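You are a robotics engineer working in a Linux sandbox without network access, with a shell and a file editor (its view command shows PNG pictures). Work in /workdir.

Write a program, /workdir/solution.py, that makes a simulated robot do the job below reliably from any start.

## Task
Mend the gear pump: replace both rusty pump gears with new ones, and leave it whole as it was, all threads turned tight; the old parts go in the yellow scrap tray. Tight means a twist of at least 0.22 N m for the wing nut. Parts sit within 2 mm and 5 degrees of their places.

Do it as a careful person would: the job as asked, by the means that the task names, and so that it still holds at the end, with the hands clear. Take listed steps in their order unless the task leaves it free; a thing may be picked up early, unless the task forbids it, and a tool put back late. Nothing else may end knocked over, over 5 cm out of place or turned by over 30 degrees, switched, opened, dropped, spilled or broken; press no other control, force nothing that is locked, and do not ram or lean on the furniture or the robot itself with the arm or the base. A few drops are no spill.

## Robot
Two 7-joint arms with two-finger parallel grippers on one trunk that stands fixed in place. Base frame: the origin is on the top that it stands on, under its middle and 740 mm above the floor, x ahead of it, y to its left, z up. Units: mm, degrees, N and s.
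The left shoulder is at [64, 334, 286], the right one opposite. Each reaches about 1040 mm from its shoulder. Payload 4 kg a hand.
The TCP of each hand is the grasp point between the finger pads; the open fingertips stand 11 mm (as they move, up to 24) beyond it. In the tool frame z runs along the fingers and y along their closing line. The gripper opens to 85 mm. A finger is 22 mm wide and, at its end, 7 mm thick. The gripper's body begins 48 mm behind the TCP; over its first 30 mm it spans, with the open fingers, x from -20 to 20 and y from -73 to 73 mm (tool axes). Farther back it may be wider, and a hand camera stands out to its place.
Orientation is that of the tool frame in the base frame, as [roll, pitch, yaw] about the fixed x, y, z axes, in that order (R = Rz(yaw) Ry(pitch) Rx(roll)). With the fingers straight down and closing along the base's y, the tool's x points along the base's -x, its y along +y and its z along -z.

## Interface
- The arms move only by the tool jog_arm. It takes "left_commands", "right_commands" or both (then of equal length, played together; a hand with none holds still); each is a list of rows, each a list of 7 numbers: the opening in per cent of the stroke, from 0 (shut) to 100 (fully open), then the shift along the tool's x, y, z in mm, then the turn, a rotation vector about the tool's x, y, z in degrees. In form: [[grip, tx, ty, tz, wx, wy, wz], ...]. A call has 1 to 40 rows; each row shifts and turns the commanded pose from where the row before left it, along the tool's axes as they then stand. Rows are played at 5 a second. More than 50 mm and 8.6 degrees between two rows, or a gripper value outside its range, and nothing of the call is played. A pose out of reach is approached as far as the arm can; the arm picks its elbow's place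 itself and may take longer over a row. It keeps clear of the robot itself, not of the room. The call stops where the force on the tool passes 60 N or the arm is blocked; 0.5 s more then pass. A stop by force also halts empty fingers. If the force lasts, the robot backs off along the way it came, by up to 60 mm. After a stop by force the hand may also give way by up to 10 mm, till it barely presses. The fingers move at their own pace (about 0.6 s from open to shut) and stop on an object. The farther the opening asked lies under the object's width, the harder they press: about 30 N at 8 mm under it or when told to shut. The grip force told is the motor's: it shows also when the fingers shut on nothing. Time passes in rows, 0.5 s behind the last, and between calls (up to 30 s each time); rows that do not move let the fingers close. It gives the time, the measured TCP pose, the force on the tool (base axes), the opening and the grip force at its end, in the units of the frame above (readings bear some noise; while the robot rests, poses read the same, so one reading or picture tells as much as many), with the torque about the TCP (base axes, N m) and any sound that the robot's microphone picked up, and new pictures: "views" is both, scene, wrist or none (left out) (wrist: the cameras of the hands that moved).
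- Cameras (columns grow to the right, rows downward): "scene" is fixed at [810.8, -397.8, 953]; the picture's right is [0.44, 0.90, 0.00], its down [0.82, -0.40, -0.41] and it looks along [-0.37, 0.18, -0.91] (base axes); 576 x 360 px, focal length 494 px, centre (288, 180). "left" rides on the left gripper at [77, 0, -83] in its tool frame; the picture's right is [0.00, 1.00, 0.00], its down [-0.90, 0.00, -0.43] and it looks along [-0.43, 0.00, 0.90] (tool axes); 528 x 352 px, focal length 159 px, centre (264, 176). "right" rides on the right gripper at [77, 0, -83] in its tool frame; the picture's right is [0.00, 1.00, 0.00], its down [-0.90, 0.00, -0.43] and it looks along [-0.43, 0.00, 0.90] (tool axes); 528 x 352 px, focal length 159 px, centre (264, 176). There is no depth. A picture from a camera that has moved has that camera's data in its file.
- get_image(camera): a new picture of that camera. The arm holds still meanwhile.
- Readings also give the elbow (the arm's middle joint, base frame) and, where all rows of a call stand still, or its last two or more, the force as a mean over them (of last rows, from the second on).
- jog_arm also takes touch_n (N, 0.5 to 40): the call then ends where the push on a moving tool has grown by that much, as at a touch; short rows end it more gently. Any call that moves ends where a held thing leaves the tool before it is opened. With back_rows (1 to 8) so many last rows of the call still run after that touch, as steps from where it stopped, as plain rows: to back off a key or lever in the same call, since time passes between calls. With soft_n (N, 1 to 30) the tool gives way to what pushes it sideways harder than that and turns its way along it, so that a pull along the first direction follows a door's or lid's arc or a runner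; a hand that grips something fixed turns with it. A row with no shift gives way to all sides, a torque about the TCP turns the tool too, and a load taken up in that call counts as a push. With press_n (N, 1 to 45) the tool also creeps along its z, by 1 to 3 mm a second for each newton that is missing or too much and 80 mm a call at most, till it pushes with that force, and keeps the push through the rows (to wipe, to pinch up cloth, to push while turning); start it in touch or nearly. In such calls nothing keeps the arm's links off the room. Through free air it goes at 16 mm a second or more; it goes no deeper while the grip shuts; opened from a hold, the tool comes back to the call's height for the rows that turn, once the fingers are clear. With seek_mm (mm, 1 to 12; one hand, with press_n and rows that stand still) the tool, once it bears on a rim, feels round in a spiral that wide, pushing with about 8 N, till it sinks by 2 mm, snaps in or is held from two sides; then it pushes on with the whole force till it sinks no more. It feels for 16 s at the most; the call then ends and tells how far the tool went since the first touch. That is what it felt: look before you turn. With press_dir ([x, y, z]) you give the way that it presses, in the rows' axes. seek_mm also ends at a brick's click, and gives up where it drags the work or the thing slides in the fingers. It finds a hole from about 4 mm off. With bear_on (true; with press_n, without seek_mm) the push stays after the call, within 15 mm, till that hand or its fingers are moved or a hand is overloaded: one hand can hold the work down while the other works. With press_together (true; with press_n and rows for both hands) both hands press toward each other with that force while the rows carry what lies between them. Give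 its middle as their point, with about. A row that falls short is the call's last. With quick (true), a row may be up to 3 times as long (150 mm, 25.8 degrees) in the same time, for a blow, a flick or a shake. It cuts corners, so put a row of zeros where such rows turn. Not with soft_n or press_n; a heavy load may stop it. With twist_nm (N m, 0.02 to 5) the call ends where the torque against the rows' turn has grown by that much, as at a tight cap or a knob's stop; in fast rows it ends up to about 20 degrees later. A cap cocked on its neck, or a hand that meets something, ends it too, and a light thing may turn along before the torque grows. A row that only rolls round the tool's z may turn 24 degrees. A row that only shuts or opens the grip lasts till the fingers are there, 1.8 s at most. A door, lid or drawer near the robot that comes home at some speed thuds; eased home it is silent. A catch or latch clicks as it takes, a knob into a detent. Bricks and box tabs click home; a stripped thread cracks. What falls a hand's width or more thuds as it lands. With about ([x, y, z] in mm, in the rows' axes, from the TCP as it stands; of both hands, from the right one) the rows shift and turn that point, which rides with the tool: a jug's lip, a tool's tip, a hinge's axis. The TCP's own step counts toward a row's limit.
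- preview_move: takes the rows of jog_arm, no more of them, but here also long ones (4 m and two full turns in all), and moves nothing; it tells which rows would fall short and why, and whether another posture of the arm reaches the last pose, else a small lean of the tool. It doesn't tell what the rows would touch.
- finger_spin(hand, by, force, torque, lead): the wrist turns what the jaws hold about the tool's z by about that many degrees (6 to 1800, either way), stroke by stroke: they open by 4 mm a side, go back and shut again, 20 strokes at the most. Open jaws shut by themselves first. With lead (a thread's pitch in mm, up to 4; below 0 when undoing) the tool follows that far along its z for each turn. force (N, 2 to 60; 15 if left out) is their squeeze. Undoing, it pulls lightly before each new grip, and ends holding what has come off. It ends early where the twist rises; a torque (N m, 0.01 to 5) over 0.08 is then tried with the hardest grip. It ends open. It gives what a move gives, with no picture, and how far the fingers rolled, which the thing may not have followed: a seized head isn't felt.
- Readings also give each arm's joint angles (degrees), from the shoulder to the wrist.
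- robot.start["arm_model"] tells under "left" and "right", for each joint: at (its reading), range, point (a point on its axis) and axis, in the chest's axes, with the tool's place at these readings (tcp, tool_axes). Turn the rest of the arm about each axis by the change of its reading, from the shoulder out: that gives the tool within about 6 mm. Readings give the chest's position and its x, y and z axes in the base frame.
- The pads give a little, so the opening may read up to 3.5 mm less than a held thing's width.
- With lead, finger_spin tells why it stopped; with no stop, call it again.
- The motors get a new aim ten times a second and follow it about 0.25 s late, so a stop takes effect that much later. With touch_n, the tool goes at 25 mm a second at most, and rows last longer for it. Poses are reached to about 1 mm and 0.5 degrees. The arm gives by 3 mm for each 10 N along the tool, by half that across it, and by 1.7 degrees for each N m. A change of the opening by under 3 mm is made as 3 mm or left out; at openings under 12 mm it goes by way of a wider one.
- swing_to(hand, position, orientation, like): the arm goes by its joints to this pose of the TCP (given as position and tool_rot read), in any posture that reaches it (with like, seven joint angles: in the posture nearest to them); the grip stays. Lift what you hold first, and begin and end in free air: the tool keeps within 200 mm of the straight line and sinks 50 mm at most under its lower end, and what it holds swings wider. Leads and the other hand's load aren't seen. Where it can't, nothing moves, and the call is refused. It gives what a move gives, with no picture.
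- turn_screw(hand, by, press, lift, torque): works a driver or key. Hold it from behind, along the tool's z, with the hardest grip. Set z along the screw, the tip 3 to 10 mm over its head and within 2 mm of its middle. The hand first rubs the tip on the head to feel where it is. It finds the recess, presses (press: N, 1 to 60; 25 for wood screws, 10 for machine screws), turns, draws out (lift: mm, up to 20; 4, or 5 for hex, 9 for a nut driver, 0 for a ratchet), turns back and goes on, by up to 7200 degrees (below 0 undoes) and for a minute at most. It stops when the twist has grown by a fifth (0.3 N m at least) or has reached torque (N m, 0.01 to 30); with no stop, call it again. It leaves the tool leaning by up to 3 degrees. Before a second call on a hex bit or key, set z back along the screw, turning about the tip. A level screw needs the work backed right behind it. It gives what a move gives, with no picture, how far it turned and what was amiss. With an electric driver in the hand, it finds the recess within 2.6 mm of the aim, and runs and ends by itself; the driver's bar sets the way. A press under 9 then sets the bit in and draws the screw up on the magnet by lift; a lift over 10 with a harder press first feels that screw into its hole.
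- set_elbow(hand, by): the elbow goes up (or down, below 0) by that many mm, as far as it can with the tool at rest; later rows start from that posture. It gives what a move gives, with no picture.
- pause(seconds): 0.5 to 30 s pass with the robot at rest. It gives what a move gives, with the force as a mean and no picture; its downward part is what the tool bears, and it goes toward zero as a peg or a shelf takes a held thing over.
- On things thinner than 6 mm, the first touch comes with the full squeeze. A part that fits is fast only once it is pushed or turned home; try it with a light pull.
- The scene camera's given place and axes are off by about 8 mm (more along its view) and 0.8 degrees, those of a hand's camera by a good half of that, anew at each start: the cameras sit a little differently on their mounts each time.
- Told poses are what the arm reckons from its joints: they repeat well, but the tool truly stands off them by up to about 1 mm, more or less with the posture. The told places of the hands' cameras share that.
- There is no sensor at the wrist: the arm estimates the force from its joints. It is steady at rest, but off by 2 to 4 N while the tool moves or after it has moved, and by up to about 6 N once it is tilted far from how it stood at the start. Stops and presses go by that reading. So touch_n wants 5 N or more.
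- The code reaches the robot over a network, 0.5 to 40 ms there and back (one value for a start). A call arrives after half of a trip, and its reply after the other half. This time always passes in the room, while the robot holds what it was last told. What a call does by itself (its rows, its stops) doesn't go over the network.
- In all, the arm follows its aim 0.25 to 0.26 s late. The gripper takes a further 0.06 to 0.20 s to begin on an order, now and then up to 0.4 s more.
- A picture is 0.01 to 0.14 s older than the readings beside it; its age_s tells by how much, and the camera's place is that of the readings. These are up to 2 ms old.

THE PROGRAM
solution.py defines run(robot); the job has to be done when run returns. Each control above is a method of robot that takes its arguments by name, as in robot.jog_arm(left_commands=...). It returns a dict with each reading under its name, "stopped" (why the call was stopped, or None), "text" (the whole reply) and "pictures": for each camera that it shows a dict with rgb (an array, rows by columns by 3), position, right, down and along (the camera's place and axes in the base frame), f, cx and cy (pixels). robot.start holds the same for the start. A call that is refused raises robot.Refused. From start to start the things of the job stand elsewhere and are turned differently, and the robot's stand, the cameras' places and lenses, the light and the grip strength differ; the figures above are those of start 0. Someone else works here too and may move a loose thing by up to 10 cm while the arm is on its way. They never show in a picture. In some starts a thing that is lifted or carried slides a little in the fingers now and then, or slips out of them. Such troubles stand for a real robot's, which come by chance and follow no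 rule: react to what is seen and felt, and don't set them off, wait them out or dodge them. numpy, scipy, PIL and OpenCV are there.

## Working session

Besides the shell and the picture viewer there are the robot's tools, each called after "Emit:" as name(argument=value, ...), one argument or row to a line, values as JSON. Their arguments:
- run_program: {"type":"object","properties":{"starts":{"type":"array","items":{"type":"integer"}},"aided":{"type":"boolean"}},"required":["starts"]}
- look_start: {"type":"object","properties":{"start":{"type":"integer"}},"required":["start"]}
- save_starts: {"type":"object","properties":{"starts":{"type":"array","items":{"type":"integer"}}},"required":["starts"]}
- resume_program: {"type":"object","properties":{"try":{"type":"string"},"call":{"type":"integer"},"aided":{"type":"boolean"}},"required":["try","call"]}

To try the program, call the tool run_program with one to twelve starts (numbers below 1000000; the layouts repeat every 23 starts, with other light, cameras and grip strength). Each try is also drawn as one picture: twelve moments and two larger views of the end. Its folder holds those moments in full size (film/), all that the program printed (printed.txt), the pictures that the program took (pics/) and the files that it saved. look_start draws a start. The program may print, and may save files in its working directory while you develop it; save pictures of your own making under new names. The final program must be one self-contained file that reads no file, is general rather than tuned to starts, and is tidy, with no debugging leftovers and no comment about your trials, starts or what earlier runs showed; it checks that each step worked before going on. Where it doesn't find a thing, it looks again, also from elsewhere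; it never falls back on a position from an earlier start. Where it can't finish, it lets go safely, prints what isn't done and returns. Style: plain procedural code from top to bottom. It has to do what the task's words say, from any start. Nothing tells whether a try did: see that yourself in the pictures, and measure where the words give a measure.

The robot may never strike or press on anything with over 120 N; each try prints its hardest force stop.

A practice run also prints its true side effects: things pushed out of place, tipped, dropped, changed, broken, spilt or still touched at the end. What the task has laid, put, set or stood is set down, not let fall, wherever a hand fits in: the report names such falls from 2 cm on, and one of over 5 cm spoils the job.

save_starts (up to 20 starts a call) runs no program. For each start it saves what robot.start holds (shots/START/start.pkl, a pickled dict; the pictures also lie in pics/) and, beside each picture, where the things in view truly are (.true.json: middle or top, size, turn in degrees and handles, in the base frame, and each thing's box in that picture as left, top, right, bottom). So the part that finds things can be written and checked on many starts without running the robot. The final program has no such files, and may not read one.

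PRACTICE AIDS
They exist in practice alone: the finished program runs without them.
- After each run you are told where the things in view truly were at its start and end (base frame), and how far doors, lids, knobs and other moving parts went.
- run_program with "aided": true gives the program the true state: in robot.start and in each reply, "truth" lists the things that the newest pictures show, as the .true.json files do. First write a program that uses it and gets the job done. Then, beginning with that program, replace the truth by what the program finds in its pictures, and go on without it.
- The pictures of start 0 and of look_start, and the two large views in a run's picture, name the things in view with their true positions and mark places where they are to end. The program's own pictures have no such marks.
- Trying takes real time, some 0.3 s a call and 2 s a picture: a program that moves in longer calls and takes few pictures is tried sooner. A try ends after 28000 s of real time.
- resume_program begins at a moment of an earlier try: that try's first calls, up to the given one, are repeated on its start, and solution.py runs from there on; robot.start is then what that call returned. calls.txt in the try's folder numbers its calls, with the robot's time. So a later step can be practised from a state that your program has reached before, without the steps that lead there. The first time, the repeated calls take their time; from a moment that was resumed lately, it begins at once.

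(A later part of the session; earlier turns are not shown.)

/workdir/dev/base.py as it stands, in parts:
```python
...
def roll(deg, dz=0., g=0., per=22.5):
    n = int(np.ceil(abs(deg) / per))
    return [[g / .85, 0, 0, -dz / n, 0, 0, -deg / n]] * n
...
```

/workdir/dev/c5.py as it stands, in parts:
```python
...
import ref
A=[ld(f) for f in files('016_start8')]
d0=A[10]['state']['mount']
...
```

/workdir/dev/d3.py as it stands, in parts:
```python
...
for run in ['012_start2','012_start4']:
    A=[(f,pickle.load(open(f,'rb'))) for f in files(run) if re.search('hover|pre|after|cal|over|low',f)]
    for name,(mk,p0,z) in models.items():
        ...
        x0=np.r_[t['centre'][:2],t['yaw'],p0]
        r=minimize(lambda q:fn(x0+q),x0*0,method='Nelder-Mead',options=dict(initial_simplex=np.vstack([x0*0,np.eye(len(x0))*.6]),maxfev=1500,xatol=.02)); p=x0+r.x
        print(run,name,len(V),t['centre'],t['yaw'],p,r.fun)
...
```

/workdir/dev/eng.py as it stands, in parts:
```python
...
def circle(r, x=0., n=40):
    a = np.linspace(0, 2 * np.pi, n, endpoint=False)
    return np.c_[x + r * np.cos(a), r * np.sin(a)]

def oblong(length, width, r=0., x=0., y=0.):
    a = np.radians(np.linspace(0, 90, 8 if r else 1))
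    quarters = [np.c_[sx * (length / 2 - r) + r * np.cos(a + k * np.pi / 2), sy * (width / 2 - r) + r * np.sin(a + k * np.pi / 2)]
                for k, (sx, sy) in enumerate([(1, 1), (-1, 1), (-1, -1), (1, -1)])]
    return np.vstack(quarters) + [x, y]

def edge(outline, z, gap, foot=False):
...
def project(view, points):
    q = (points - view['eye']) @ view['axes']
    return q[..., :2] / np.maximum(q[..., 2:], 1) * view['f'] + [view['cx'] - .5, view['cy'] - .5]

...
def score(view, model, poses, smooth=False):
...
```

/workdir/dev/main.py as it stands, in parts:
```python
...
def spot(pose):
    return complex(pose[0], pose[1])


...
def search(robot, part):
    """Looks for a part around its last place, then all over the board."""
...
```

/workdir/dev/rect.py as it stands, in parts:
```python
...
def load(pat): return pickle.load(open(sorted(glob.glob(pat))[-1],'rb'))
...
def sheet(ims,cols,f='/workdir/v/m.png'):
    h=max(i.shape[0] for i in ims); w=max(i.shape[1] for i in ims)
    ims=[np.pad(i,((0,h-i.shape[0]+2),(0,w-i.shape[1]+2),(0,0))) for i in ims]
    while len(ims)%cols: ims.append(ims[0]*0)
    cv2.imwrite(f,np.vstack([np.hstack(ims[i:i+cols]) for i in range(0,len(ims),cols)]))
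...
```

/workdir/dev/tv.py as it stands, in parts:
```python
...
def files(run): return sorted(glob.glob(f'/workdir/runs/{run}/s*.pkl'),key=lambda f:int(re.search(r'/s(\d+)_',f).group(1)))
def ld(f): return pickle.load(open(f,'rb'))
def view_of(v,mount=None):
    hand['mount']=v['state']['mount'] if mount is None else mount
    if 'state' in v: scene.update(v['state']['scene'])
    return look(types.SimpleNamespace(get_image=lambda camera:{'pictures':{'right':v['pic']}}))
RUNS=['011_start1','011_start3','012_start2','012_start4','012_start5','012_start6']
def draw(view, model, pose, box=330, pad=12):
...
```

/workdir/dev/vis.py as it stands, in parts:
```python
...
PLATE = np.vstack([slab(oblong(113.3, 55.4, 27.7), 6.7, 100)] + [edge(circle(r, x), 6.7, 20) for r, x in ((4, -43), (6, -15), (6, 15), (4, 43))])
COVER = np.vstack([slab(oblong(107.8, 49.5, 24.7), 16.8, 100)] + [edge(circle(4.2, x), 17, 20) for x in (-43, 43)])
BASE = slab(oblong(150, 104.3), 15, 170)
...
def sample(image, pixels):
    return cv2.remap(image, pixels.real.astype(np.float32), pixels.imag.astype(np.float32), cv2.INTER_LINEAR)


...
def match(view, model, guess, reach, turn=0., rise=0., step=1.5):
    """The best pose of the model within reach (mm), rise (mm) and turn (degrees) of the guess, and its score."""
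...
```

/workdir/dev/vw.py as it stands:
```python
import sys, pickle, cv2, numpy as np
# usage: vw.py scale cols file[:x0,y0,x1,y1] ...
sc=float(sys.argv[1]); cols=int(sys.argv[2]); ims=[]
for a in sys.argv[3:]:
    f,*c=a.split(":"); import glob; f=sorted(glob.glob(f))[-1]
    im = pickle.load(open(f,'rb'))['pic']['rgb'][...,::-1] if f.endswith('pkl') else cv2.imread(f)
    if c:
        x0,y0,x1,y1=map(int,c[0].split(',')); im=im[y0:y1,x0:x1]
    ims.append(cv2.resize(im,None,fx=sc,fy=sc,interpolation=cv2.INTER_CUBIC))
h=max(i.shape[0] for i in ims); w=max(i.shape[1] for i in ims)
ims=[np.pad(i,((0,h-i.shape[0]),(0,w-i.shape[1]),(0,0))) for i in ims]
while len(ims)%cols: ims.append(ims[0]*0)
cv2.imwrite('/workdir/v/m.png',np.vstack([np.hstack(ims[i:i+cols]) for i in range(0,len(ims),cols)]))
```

View /workdir/v/m.png

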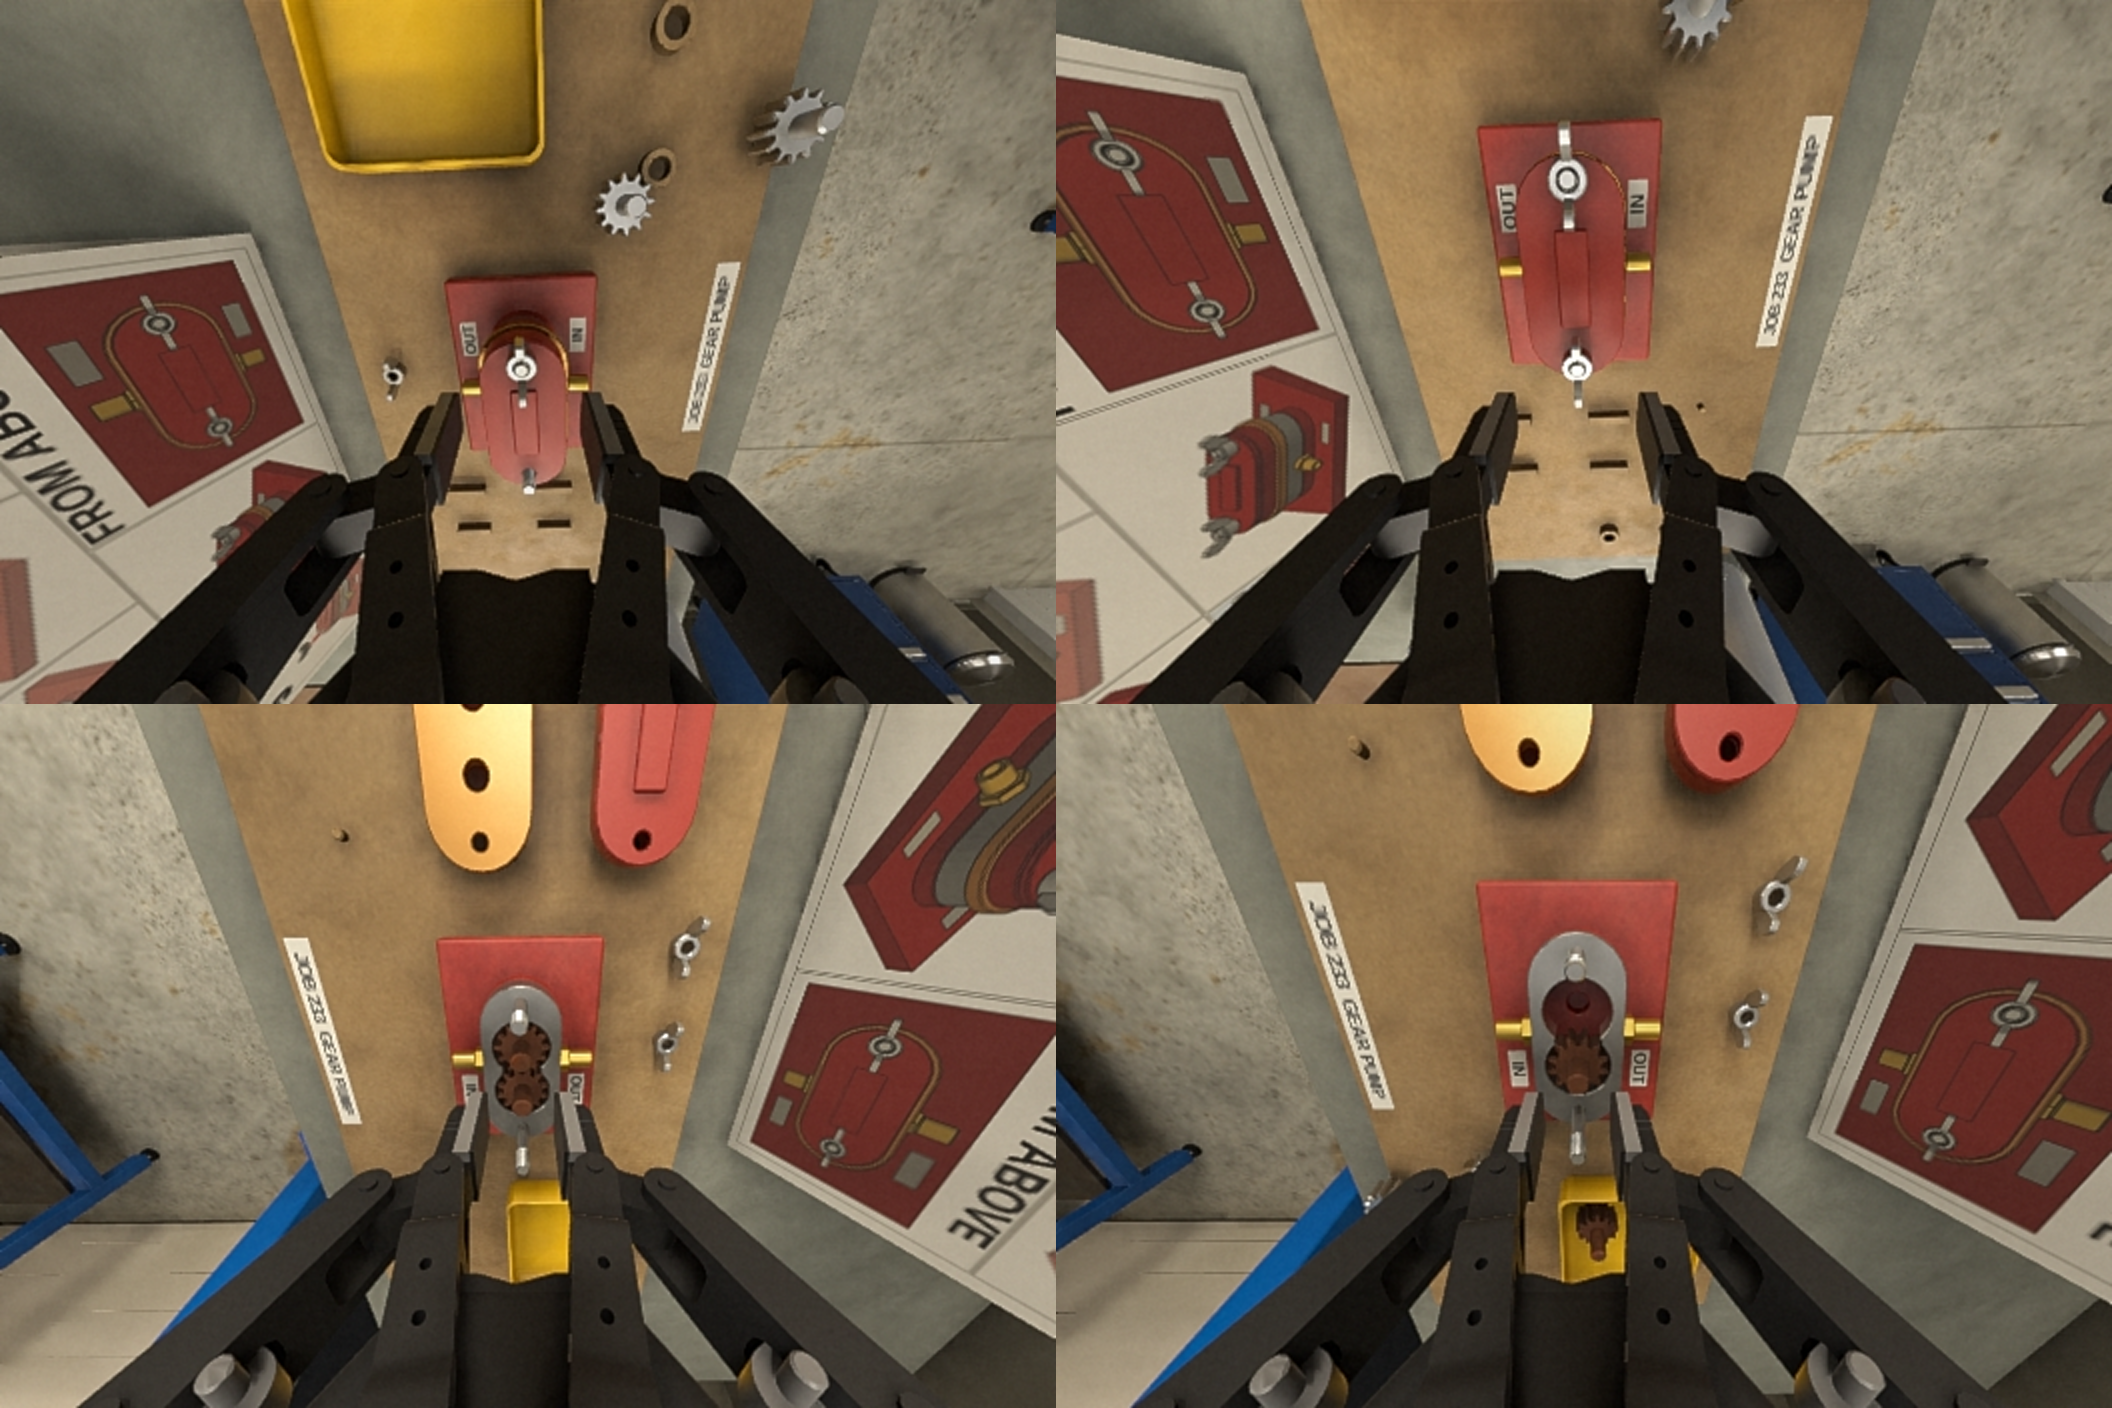

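```bash
cd /workdir/dev; cat > p1.py <<'E'
from tv import *
A=[ld(f) for f in files('016_start8')]
mt=np.array([2.17,0.37,-6.85,-0.44,0.12,0.16])
P=474.3-183j
rows=[]
for i,k in enumerate([1,2,3,4,6,13]):
    w=view_of(A[k],mt); row=[]
    for j,(n,half,oth) in enumerate([(1,75,45),(-1,75,45),(1j,52,68),(-1j,52,68)]):
        s=np.arange(-8,8,.2); t=np.r_[np.arange(-oth,-oth+14),np.arange(oth-14,oth)]
        xy=P+n*(half+s[None])+1j*n*t[:,None]
        c=sample(w['rgb'].astype(np.float32),project(w,xy,28.)).mean(0)
        d=((spot(w['eye'])-P)/n).real-half
        im=np.full((200,320,3),255,np.uint8)
        for x in range(0,320,20): im[:,x]=225
        im[:,160]=0; im[:,0]=0; im[0]=0
        for y,col in((c[:,0],(0,0,255)),(c[:,1],(0,160,0)),(c[:,2],(255,0,0)),(c[:,1]-.3*c[:,0]+20,(0,0,0))):
            cv2.polylines(im,[np.c_[160+20*s,199-y*.85].astype(np.int32)],False,col,1,cv2.LINE_AA)
        if d>0: im[:,min(319,int(160+20*d*16/(w['eye'][2]-12)))]=(255,0,255)
        cv2.putText(im,f's{k+1} n={n} d={d:.0f} h={w["eye"][2]:.0f}',(4,14),0,.45,(0,0,0))
        row.append(im)
    rows.append(np.hstack(row))
cv2.imwrite('../v/m.png',np.vstack(rows))
E
python p1.py
```

```text
(no output)
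```

View /workdir/v/m.png

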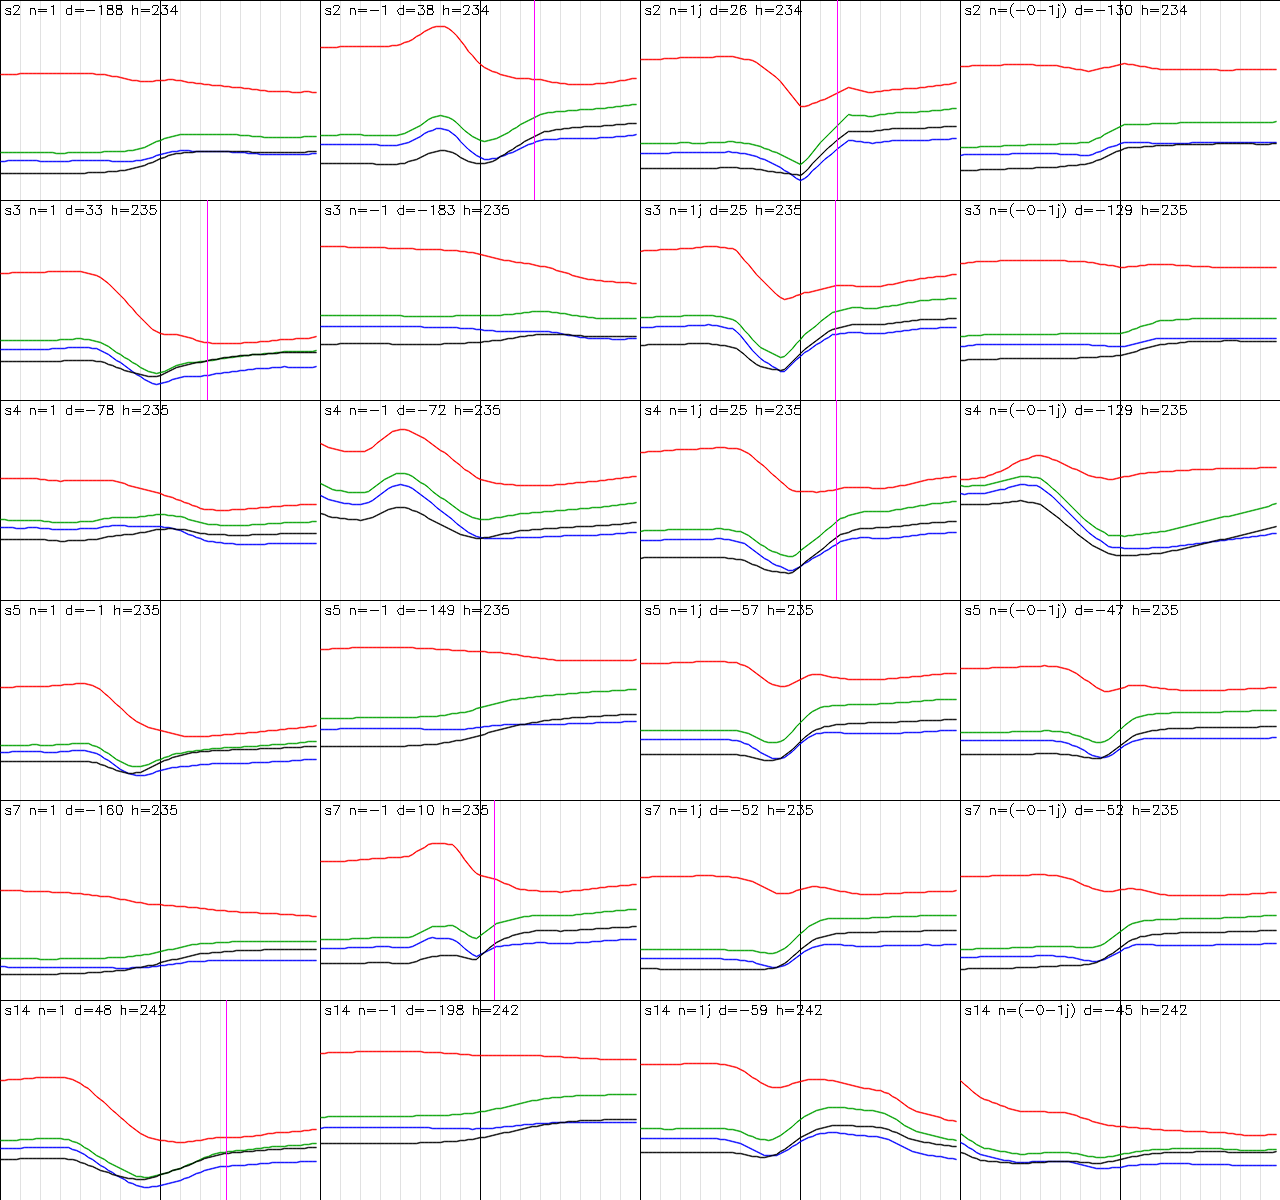

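```bash
cd /workdir; ls runs/012_start4 | tr '\n' ' '; cat dev/e8.py | head -20; cat dev/ref.py | head -60; python -c "
import pickle,numpy as np
np.set_printoptions(precision=2,suppress=True)
print(pickle.load(open('/workdir/dev/ref.pkl','rb'))); print(pickle.load(open('/workdir/dev/cal.pkl','rb')))"
```

```text
calls.txt film.png printed.txt s01_survey.pkl s02_scene.pkl s03_cal.pkl s04_cal.pkl s05_cal.pkl s06_cal.pkl s07_hover.pkl s08_pre.pkl s09_held.pkl s100_tight.pkl s101_done.pkl s102_hover.pkl s103_pre.pkl s104_held.pkl s105_up.pkl s106_over.pkl s107_low.pkl s108_set.pkl s109_tight.pkl s10_up.pkl s110_done.pkl s11_over.pkl s12_low.pkl s13_set.pkl s14_after.pkl s15_nut.pkl s16_held.pkl s17_up.pkl s18_over.pkl s19_low.pkl s20_set.pkl s21_after.pkl s22_nut.pkl s23_held.pkl s24_up.pkl s25_over.pkl s26_low.pkl s27_set.pkl s28_after.pkl s29_hover.pkl s30_pre.pkl s31_held.pkl s32_up.pkl s33_over.pkl s34_low.pkl s35_set.pkl s36_after.pkl s37_hover.pkl s38_pre.pkl s39_held.pkl s40_up.pkl s41_over.pkl s42_low.pkl s43_set.pkl s44_after.pkl s45_hover.pkl s46_pre.pkl s47_held.pkl s48_up.pkl s49_over.pkl s50_low.pkl s51_set.pkl s52_after.pkl s53_hover.pkl s54_pre.pkl s55_held.pkl s56_up.pkl s57_over.pkl s58_low.pkl s59_set.pkl s60_after.pkl s61_hover.pkl s62_pre.pkl s63_held.pkl s64_up.pkl s65_over.pkl s66_low.pkl s67_set.pkl s68_after.pkl s69_hover.pkl s70_pre.pkl s71_held.pkl s72_up.pkl s73_over.pkl s74_low.pkl s75_set.pkl s76_after.pkl s77_hover.pkl s78_pre.pkl s79_held.pkl s80_up.pkl s81_over.pkl s82_low.pkl s83_set.pkl s84_after.pkl s85_hover.pkl s86_pre.pkl s87_held.pkl s88_up.pkl s89_over.pkl s90_low.pkl s91_set.pkl s92_after.pkl s93_hover.pkl s94_pre.pkl s95_held.pkl s96_up.pkl s97_over.pkl s98_low.pkl s99_set.pkl solution.py def run(robot):
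    note(robot.start) if 'right_position' in robot.start else note(robot.pause(seconds=.5))
    sync(); S['g'] = 0
    def tr(tag):
        r = snap(robot, 'n'); T = {t['name']: t for t in r['truth'] if abs(t.get('centre', [0, 0])[1] + 183) < 5}
        q = S['r']; print(tag, 'z', q['right_position'][2], 'yaw %.1f cmd %.1f' % (yaw_of(pose()[1]), yaw_of(S['R'])), 'F', q['right_ft_force'], 'Tz', q['right_ft_torque'][2], 'op', q['right_opening'], 'nut', T['wing nut']['yaw'], T['wing nut']['foot_top_z'], 'body', T['red pump body']['centre'], T['red pump body']['yaw'], q['stopped'], [l for l in q['text'].split('\n') if not l.startswith(('left_', 'right_', 'chest', 't:'))])
    tr('start')
    jog(robot, roll(-69.5)); jog(robot, [[50 / .85] + [0] * 6] + roll(180, g=50)); descend(robot, [432, -183.3, 114], h=4)
    for i in range(8):
        r = jog(robot, [[0] * 7] + roll(-180, dz=-.625, per=15), twist_nm=.5); tr('turn %d' % i)
        if r['stopped']: break
        jog(robot, [[50 / .85] + [0] * 6] + roll(180, g=50))
    for i in range(22):
        r = jog(robot, roll(-5) + [[0] * 7] * 2); tr('more %d' % i)
import sys; sys.path.insert(0,'dev')
from cal1 import *
import os,re
def files(run): return sorted(glob.glob(f'runs/{run}/s*.pkl'),key=lambda f:int(re.search(r'/s(\d+)_',f).group(1)))
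def calib2(V,cx,d,mode=0,srs=(3,2)):
    X,Y=np.meshgrid(np.arange(cx-340,cx+340,1.),np.arange(-345,-45,1.),indexing='ij'); G=np.dstack([X,Y,X*0+12])
    for sr in srs:
        T=[]
        for v in V:
            c=cam(v,d,mode); uv=proj(c,G).astype(np.float32); rgb=v['pic']['rgb'].astype(np.float32)
            im=cv2.remap(rgb,uv[...,0],uv[...,1],cv2.INTER_CUBIC).clip(1,255)
            b=np.log(cv2.GaussianBlur(im,(0,0),1.5)); ch=np.dstack([b[...,0]-b[...,1],b[...,1]-b[...,2]])
            ins=(np.linalg.norm(G-c[0],axis=2)<290)&(((G-c[0])@c[1])[...,2]>10)&(im.sum(2)>120)
            m=np.median(ch[ins&(ch[...,0]>.15)&(ch[...,0]<.45)&(ch[...,1]>.3)&(ch[...,1]<.9)],0)
            ok=ins&(abs(ch[...,0]-m[0])<.07)&(abs(ch[...,1]-m[1])<.13)
            L=np.log(im.sum(2)).astype(np.float32); H=cv2.GaussianBlur(L,(0,0),1)-cv2.GaussianBlur(L,(0,0),4)
            ok&=abs(H)<.05
            ok=cv2.erode(ok.astype(np.uint8),np.ones((7,7)))
            T.append((H,ok,c))
        Mt=[]; h=14
        for i in range(len(V)):
            for j in range(i+1,len(V)):
                if np.linalg.norm(T[i][2][0]-T[j][2][0])<30: continue
                ok=cv2.erode(T[i][1]&T[j][1],np.ones((2*h+1,2*h+1)),borderValue=0)
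                A=[];B=[]
                for x in range(h+sr,680-h-sr,18):
                    for y in range(h+sr,300-h-sr,18):
                        if not ok[x,y]: continue
                        m=cv2.matchTemplate(T[j][0][x-h-sr:x+h+sr+1,y-h-sr:y+h+sr+1],T[i][0][x-h:x+h+1,y-h:y+h+1],cv2.TM_CCOEFF_NORMED)
                        a,b=np.unravel_index(m.argmax(),m.shape)
                        if m[a,b]<.6 or a in(0,2*sr) or b in(0,2*sr): continue
                        da=(m[a+1,b]-m[a-1,b])/2/(2*m[a,b]-m[a+1,b]-m[a-1,b]); db=(m[a,b+1]-m[a,b-1])/2/(2*m[a,b]-m[a,b+1]-m[a,b-1])
                        A.append(G[x,y]);B.append(G[x,y]+[a+da-sr,b+db-sr,0])
                if A: Mt.append((i,j,proj(T[i][2],np.array(A)),proj(T[j][2],np.array(B))))
        def res(d):
            cs=[cam(v,d,mode) for v in V]
            return np.concatenate([(back(cs[i],a,12)-back(cs[j],b,12))[:,:2] for i,j,a,b in Mt]).ravel()
        d=least_squares(res,d,loss='soft_l1',f_scale=.3).x
    return d,len(res(d))//2,np.median(abs(res(d)))
if __name__=='__main__':
    out={}
    for run in ['011_start1','011_start3','012_start2','012_start4','012_start5','012_start6']:
        fs=files(run); V=[pickle.load(open(f,'rb')) for f in fs[:6] if 'scene' not in f]
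        b=[t for t in V[0]['truth'] if 'board' in t['name']][0]['centre'][0]
        d0,_=calib(V,0,b,False); d5,n,r=calib2(V,b,d0); print(run,'5v',d5,n,r)
        more=[f for f in fs[6:(7 if run[-1]=='5' else 200)] if re.search('after|pre|nut|held',f)][:26]
        V+=[pickle.load(open(f,'rb')) for f in more]
        d,n,r=calib2(V,b,d5); print(run,len(V),d,n,r); out[run]=d
        d7,n,r=calib2(V,b,np.r_[d,0],srs=(2,)); print('    f free',d7,n,r)
    pickle.dump(out,open('dev/ref.pkl','wb'))
{'011_start1': array([ 0.96, -0.26, 12.48, -0.21,  0.03, -0.08]), '011_start3': array([ 1.04,  2.07,  1.08, -0.16,  0.43,  0.27]), '012_start2': array([ 0.45,  1.23, -0.68,  0.17, -0.12,  0.27]), '012_start4': array([ 2.31, -4.7 ,  2.21,  0.28, -0.76, -0.07]), '012_start5': array([ 1.58, -4.28,  0.39, -0.2 ,  0.57, -0.18]), '012_start6': array([-0.44, -2.42, -8.9 , -0.07,  0.27, -0.27])}
{'011_start1': array([ 1.3 , -0.73, 12.39, -0.27, -0.04,  0.02]), '011_start3': array([ 1.34,  2.38,  0.92, -0.06,  0.22,  0.78]), '012_start2': array([ 0.06,  0.99, -1.17,  0.06, -0.13,  0.35]), '012_start4': array([ 0.66, -6.18,  2.  ,  0.04, -0.38,  0.13]), '012_start5': array([ 3.26, -3.54,  1.4 ,  0.23,  0.07,  0.14]), '012_start6': array([ 0.55, -2.57, -9.37, -0.04, -0.11,  0.23])}
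```

```bash
cd /workdir; R=runs/012_start4; C=:164,40,364,280; python dev/vw.py 2.2 4 "$R/s65*$C" "$R/s73*$C" "$R/s81*$C" "$R/s89*$C" "$R/s97*$C" "$R/s106*$C" "$R/s68*$C" "$R/s76*$C" "$R/s84*$C" "$R/s92*$C" "$R/s101*$C" "$R/s54*$C"
```

```text
(no output)
```

View /workdir/v/m.png

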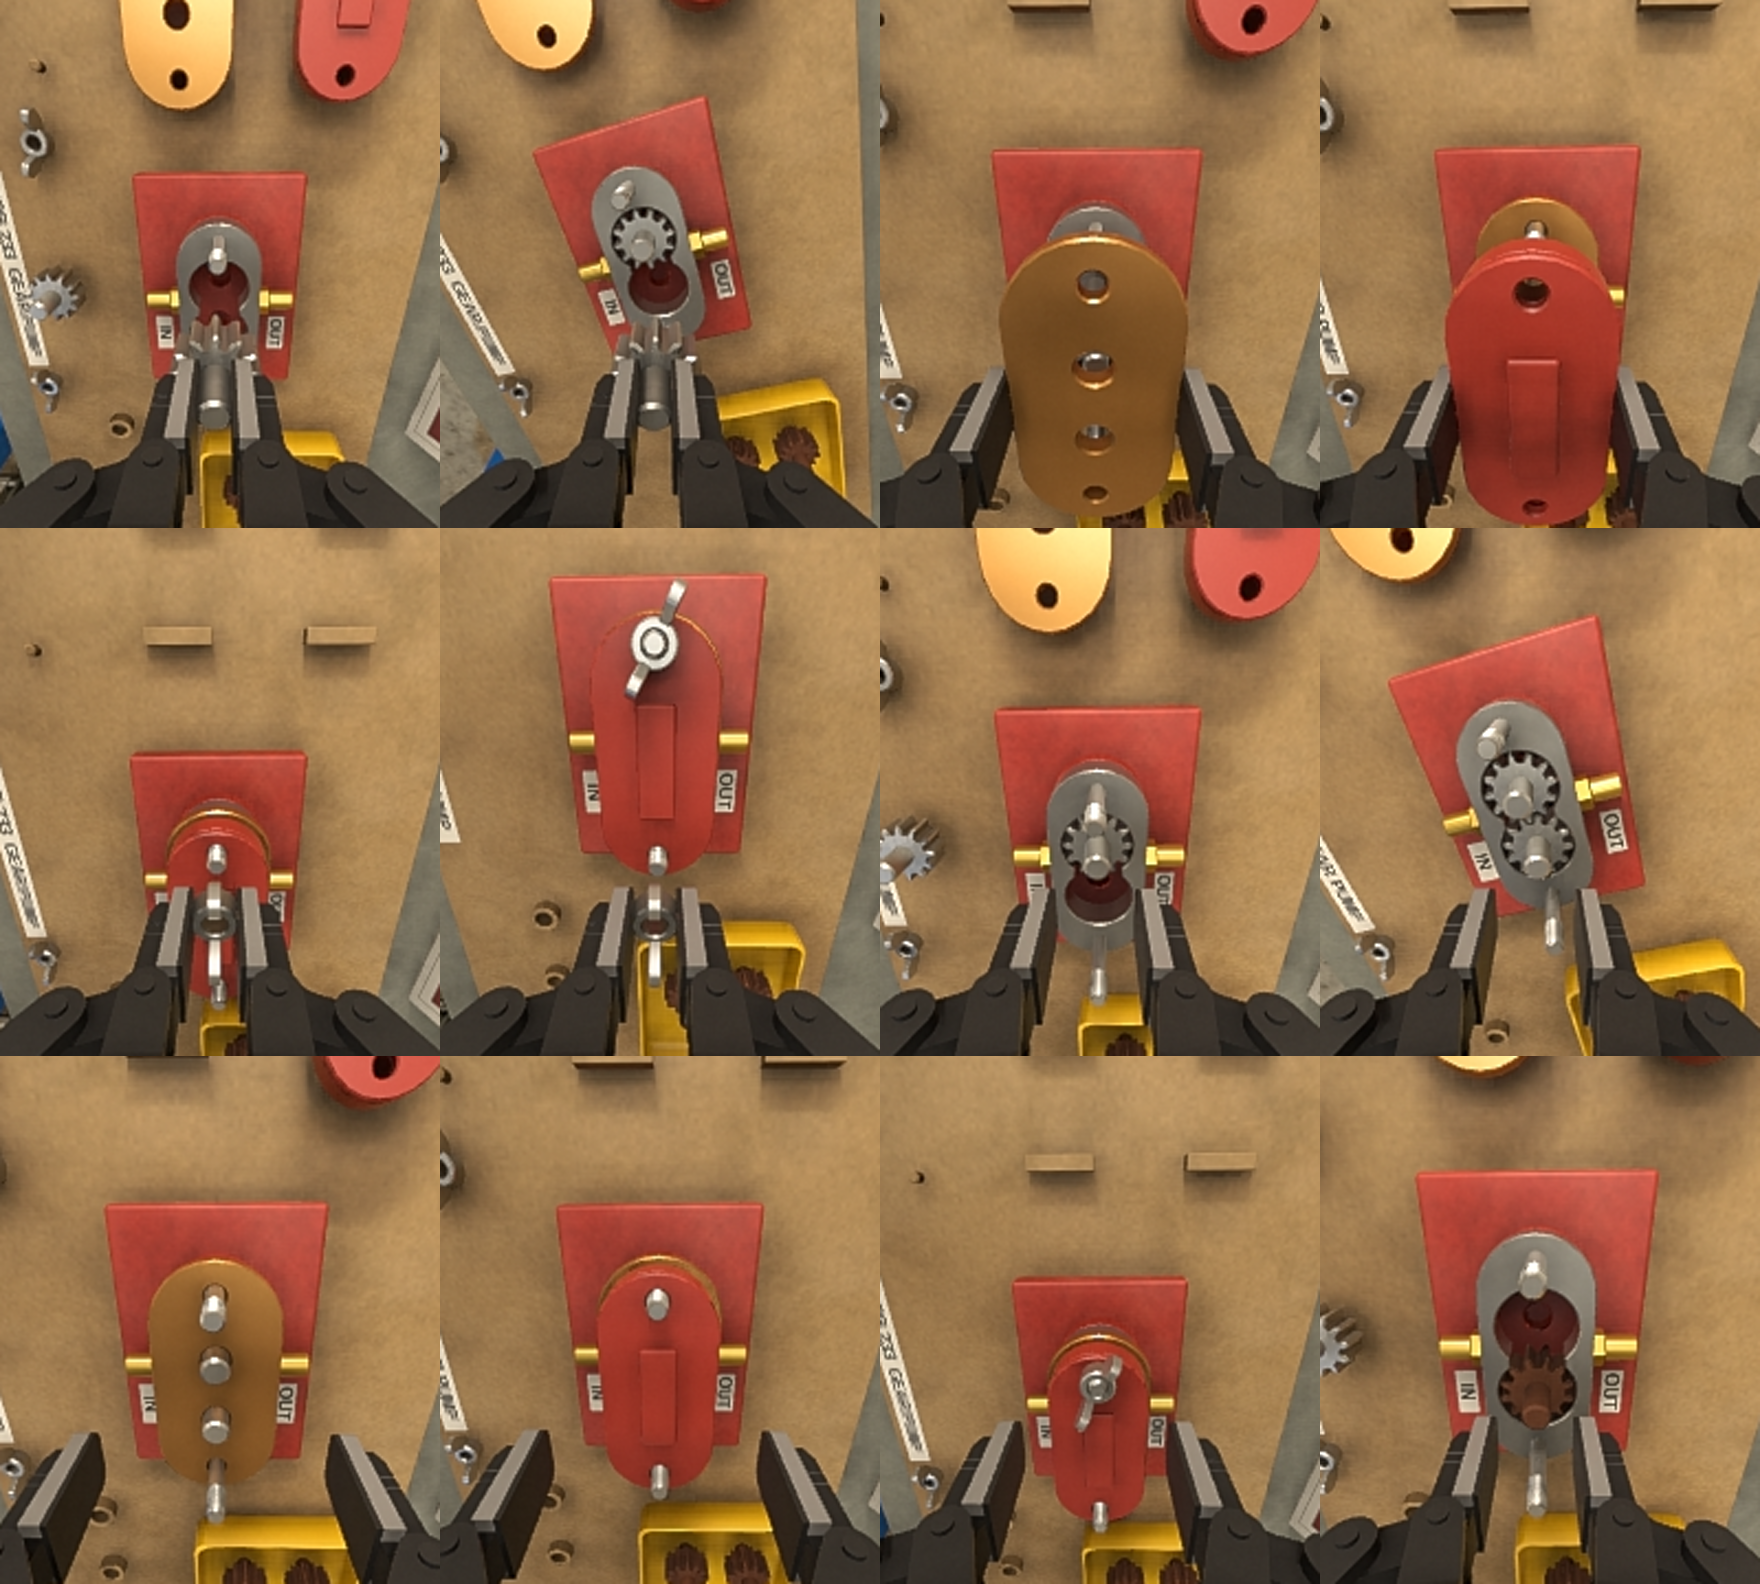

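```bash
cd /workdir/dev
cat > p2.py <<'E'
from tv import *
M=pickle.load(open('ref.pkl','rb')); M.update({k:v for k,v in pickle.load(open('cal.pkl','rb')).items() if k[-1] in '16'})
def tr(v,n): return [t for t in v['truth'] if n in t['name'] and 'centre' in t]
V=[]
for run in RUNS:
    for f in files(run):
        v=ld(f)
        if not re.search('hover|pre|after',f) or not tr(v,'body'): continue
        b=tr(v,'body')[0]; P=spot(b['centre'])
        if any(abs(spot(t['centre'])-P)<20 for t in tr(v,'plate')): continue
        if abs(spot(v['r']['right_position'])-P)>30: continue
        V.append((run,f,view_of(v,M[run]),np.array([P.real,P.imag,12,b['yaw']])))
print(len(V))
def pockets(r):
    c=circle(r,15); c=c[c.real>0]; c=np.roll(c,-np.argmax(np.angle(c-15)<0)); return c
def face(L,W,r,z,part=None):
    e=edge(circle(r,15),z,50); e=e[e[:,0].real>1.5]; e=np.vstack([e,e*[-1,1,-1,1]])
    o=edge(oblong(L,W,W/2-.01),z,100)
    return np.vstack([o,e]) if part is None else (o,e)[part]
p=np.array([110,52,17.5,48.])
for it in range(3):
    poses=[match(w,face(*p),g,3,1,0,1)[0] for _,_,w,g in V]
    r=minimize(lambda p:-np.mean([score(w,face(*p),q)[0] for (_,_,w,_),q in zip(V,poses)]),p,method='Nelder-Mead',options={'maxfev':120,'initial_simplex':np.vstack([p,p+np.eye(4)*1.5])}); p=r.x; print(p,r.fun)
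for (run,f,w,g) in V[::2]:
    out=[]
    for m in (face(*p),face(*p,0),face(*p,1),BASE):
        q,s=match(w,m,g,3,1,0,1); out.append('%5.1f %5.1f %4.1f (%.2f)'%(*(q-g)[[0,1,3]],s))
    print(run[-1],f.split('/')[-1][:9],'%4.0f %3.0f'%(w['eye'][0]-g[0],w['eye'][2]),*out,sep=' | ')
sheet([draw(w,face(*p),match(w,face(*p),g,3,1,0,1)[0],400) for _,_,w,g in V[::5]][:8],8)
E
python p2.py
```

```text
27
[106.42  47.45  17.59  47.63] -0.48721788029085905
[106.42  47.45  17.59  47.63] -0.5405242339156422
[106.42  47.45  17.59  47.63] -0.5405234682752309
1 | s45_hover |  -88 220 |  -0.7  -0.8 -0.1 (0.58) |  -0.8  -0.7 -0.1 (0.54) |  -0.5  -0.9 -0.3 (0.64) |   0.5  -0.9 -0.3 (0.37)
1 | s53_hover |  -59 220 |  -0.5  -0.6 -0.4 (0.62) |  -0.1  -0.5  0.3 (0.55) |  -0.5  -0.7 -1.2 (0.73) |   0.4  -0.4 -0.0 (0.40)
1 | s68_after |  -88 204 |  -0.5  -1.0 -0.9 (0.47) |  -0.5  -1.3 -1.3 (0.43) |  -0.4  -0.8  0.3 (0.54) |   0.9  -0.7 -0.2 (0.33)
3 | s38_pre.p |  -90 200 |  -0.5   0.5 -0.8 (0.47) |  -0.7   0.1 -1.2 (0.42) |  -0.5   0.6 -0.8 (0.55) |   2.6   0.6 -0.1 (0.36)
3 | s46_pre.p |  -60 201 |  -0.4   0.8  0.3 (0.59) |  -0.2   0.8  0.3 (0.47) |  -0.6   0.8 -0.4 (0.74) |   0.5   0.8  0.1 (0.41)
2 | s38_pre.p |  -91 199 |  -0.3   0.5 -0.4 (0.47) |  -0.5   0.5 -0.3 (0.44) |  -0.3   0.5 -0.4 (0.52) |   0.9   0.4  0.0 (0.33)
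2 | s46_pre.p |  -61 200 |  -0.2   0.9  0.8 (0.54) |   0.0   1.0  1.3 (0.44) |  -0.3   1.0 -0.3 (0.68) |   0.7   0.7  0.1 (0.37)
2 | s68_after |  -59 215 |  -0.2   0.9  0.4 (0.52) |  -0.3   1.1  0.6 (0.50) |  -0.1   0.8  0.2 (0.55) |   0.7   0.9  0.4 (0.38)
4 | s46_pre.p |  -97 194 |  -0.3  -0.1 -0.2 (0.50) |  -0.2   0.2  0.9 (0.45) |  -0.4  -0.2 -0.2 (0.59) |   3.1  -0.1  0.1 (0.41)
4 | s54_pre.p |  -66 195 |   0.1   0.2  0.8 (0.58) |   0.3   0.3  1.0 (0.51) |  -0.1   0.2 -0.3 (0.70) |   1.1   0.2  0.2 (0.45)
4 | s76_after |  -62 209 |   0.2   0.2  0.2 (0.60) |   0.5   0.3  0.4 (0.57) |   0.2   0.2 -0.1 (0.64) |   1.1   0.1  0.2 (0.43)
6 | s38_pre.p |  -98 206 |  -0.8   0.0  0.0 (0.43) |  -1.1  -0.3 -1.4 (0.41) |  -0.6   0.0 -0.3 (0.48) |   0.8   0.1 -0.3 (0.37)
6 | s46_pre.p |  -69 205 |  -0.7   0.4 -0.7 (0.51) |  -0.5   0.4 -0.5 (0.43) |  -0.9   0.5 -0.6 (0.63) |  -0.5   0.4 -0.4 (0.34)
6 | s68_after |  -66 220 |  -0.3   0.2  0.0 (0.46) |  -0.6   0.5  0.2 (0.47) |  -0.2  -0.0 -0.7 (0.47) |   0.2   0.1 -0.5 (0.35)
```

View /workdir/v/m.png

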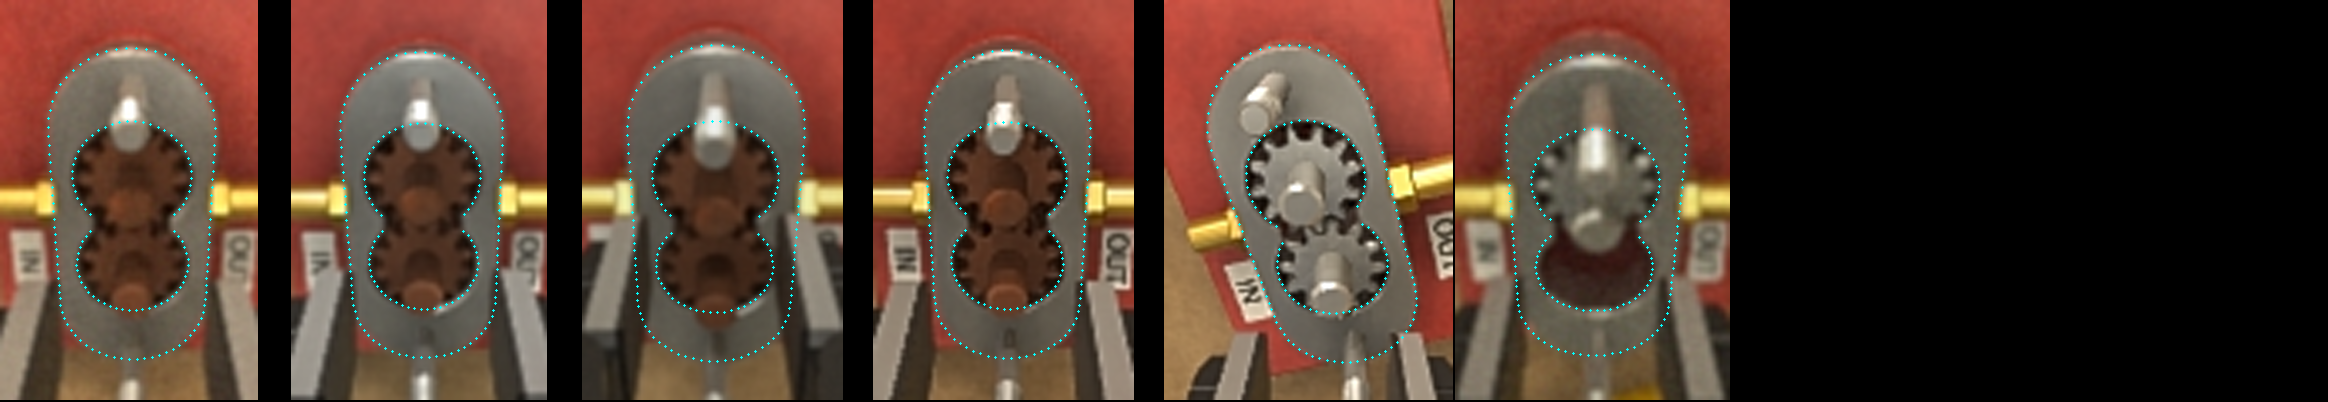

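```bash
cd /workdir/dev
cat > p3.py <<'E'
from tv import *
M=pickle.load(open('ref.pkl','rb')); M.update({k:v for k,v in pickle.load(open('cal.pkl','rb')).items() if k[-1] in '16'})
def tr(v,n): return [t for t in v['truth'] if n in t['name'] and 'centre' in t]
V=[]
for run in RUNS:
    for f in files(run):
        v=ld(f)
        if not re.search('hover|pre|after|over|done',f) or not tr(v,'body'): continue
        b=tr(v,'body')[0]; P=spot(b['centre'])
        on=lambda n,z:[t for t in tr(v,n) if abs(spot(t['centre'])-P)<50 and t['foot_top_z'][0]<z]
        if not on('plate',62) or abs(spot(v['r']['right_position'])-P)>50: continue
        if 'over' in f and 'hover' not in f and v['r']['right_opening']>30: continue
        V.append((run,f,view_of(v,M[run]),np.array([P.real,P.imag,12,b['yaw']]),bool(on('cover',70)),len(on('wing',90))))
up=lambda m,z:m+[0,z,0,0]
def studs(r,z): return np.vstack([edge(circle(r,x),z,24) for x in(-43,43)])
W=[a for a in V if a[5]==0]
for r in (2.8,3.2,3.6,4):
    print(r,[round(np.mean([match(w,studs(r,z),g,1.5,0,0,.7)[1] for _,_,w,g,_,_ in W[::2]]),2) for z in(86,87,88,89)])
ims=[]
for (run,f,w,g,c,n) in V:
    if run[-1] in '245' or 1:
        out=[]
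        top=up(COVER['model'],56) if c else up(PLATE['model'],48)
        for m in (top,studs(3.6,87.5),BASE):
            q,s=match(w,m,g,3,1,0,1); out.append('%5.1f %5.1f %4.1f (%.2f)'%(*(q-g)[[0,1,3]],s))
        if run[-1] in '246': print(run[-1],f.split('/')[-1][:9],'C' if c else 'P',n,'%4.0f %3.0f'%(w['eye'][0]-g[0],w['eye'][2]),*out,sep=' | ')
        if run[-1] in '4': ims.append(draw(w,np.vstack([top,studs(3.6,87.5)]),match(w,top,g,3,1,0,1)[0],400))
sheet(ims[:12],6)
E
python p3.py
```

```text
2.8 [np.float64(0.37), np.float64(0.39), np.float64(0.4), np.float64(0.38)]
3.2 [np.float64(0.36), np.float64(0.4), np.float64(0.41), np.float64(0.39)]
3.6 [np.float64(0.35), np.float64(0.37), np.float64(0.38), np.float64(0.36)]
4 [np.float64(0.31), np.float64(0.32), np.float64(0.32), np.float64(0.33)]
2 | s21_hover | C | 0 |  -77 234 |   0.4   0.9  0.4 (0.37) |   0.1   1.1  0.5 (0.37) |   0.2   0.6  0.3 (0.41)
2 | s22_pre.p | C | 0 |  -76 205 |  -0.0   1.2  0.9 (0.36) |   0.3   1.1  0.4 (0.42) |   0.2   0.9  0.4 (0.41)
2 | s29_hover | P | 0 |  -77 234 |  -0.3   0.7  1.5 (0.35) |   0.2   0.8  0.6 (0.37) |   0.5   0.9  0.3 (0.41)
2 | s30_pre.p | P | 0 |  -77 192 |   0.0   1.5  1.4 (0.33) |   0.1   1.2  0.5 (0.35) |   0.8   1.1  0.4 (0.43)
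2 | s76_after | P | 0 |  -77 207 |   0.6   0.1 -0.4 (0.33) |   0.2   0.5  0.4 (0.39) |   0.4   0.8  0.5 (0.42)
2 | s84_after | C | 0 |  -77 221 |  -0.3   0.7  0.3 (0.38) |   0.1   0.4  0.1 (0.35) |   0.2   0.7  0.4 (0.42)
2 | s89_over. | C | 0 | -120 233 |  -0.1   1.2  0.5 (0.25) |   0.4   1.1 -0.3 (0.27) |   0.9   1.1  0.4 (0.37)
2 | s93_done. | C | 1 | -118 237 |  -0.1   0.5 -0.1 (0.32) |   1.5   0.5  1.2 (0.29) |   0.7   1.1  0.6 (0.44)
2 | s98_over. | C | 1 |  -33 232 |  -0.3   1.1 -0.0 (0.37) |  -0.1   1.0  0.4 (0.38) |   0.7   1.1  0.4 (0.41)
2 | s102_done | C | 2 |  -33 236 |   0.3   0.9 -0.4 (0.34) |   1.1   1.2  0.2 (0.35) |   0.2   0.6  0.2 (0.43)
4 | s29_hover | C | 0 |  -80 228 |   0.2  -0.1  0.2 (0.42) |   0.5   0.3 -0.1 (0.48) |   1.4   0.0  0.1 (0.51)
4 | s30_pre.p | C | 0 |  -82 200 |   0.1   0.1  0.7 (0.40) |   0.2   0.1  0.1 (0.46) |   1.1   0.1  0.3 (0.47)
4 | s37_hover | P | 0 |  -81 227 |  -0.0   0.0  1.3 (0.39) |   0.3  -0.3  0.5 (0.39) |   1.2   0.0  0.3 (0.50)
4 | s38_pre.p | P | 0 |  -80 187 |   0.3   0.1  1.0 (0.36) |  -0.0  -0.2  0.4 (0.42) |   1.5   0.0  0.3 (0.49)
4 | s84_after | P | 0 |  -80 202 |   0.7   0.2  0.9 (0.36) |   0.3  -0.1  0.8 (0.48) |   1.4   0.1  0.3 (0.52)
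4 | s92_after | C | 0 |  -81 216 |   0.5  -0.1  0.0 (0.42) |   0.1  -0.0  0.6 (0.47) |   1.2   0.2  0.3 (0.51)
4 | s97_over. | C | 0 | -123 229 |   0.7  -0.6 -1.1 (0.28) |   0.4  -0.2  0.6 (0.47) |   1.4   0.3  0.4 (0.43)
4 | s101_done | C | 1 | -122 231 |   2.4   0.2  0.7 (0.37) |   1.6  -0.2  0.8 (0.34) |   1.8   0.1  0.2 (0.48)
4 | s106_over | C | 1 |  -37 227 |   1.6   0.6  0.3 (0.46) |   0.7   0.4  0.2 (0.57) |   1.6   0.6  0.3 (0.50)
4 | s110_done | C | 2 |  -38 231 |   1.6   0.1 -0.6 (0.38) |   0.9  -0.5  0.2 (0.46) |   1.1   0.4  0.2 (0.53)
6 | s21_hover | C | 0 |  -85 239 |  -0.8   1.0 -0.1 (0.35) |  -0.1   1.0 -0.9 (0.38) |  -0.8   1.0 -0.4 (0.39)
6 | s22_pre.p | C | 0 |  -84 212 |  -0.2   0.4  0.1 (0.33) |   0.3   0.3 -0.3 (0.38) |  -0.5   0.3 -0.4 (0.40)
6 | s29_hover | P | 0 |  -85 239 |  -0.6   0.7  1.5 (0.31) |   0.1   0.6 -0.3 (0.36) |  -0.5   0.4 -0.5 (0.39)
6 | s30_pre.p | P | 0 |  -83 199 |  -0.3   0.7  1.2 (0.29) |   0.1   0.1 -0.4 (0.30) |  -0.4   0.4 -0.3 (0.41)
```

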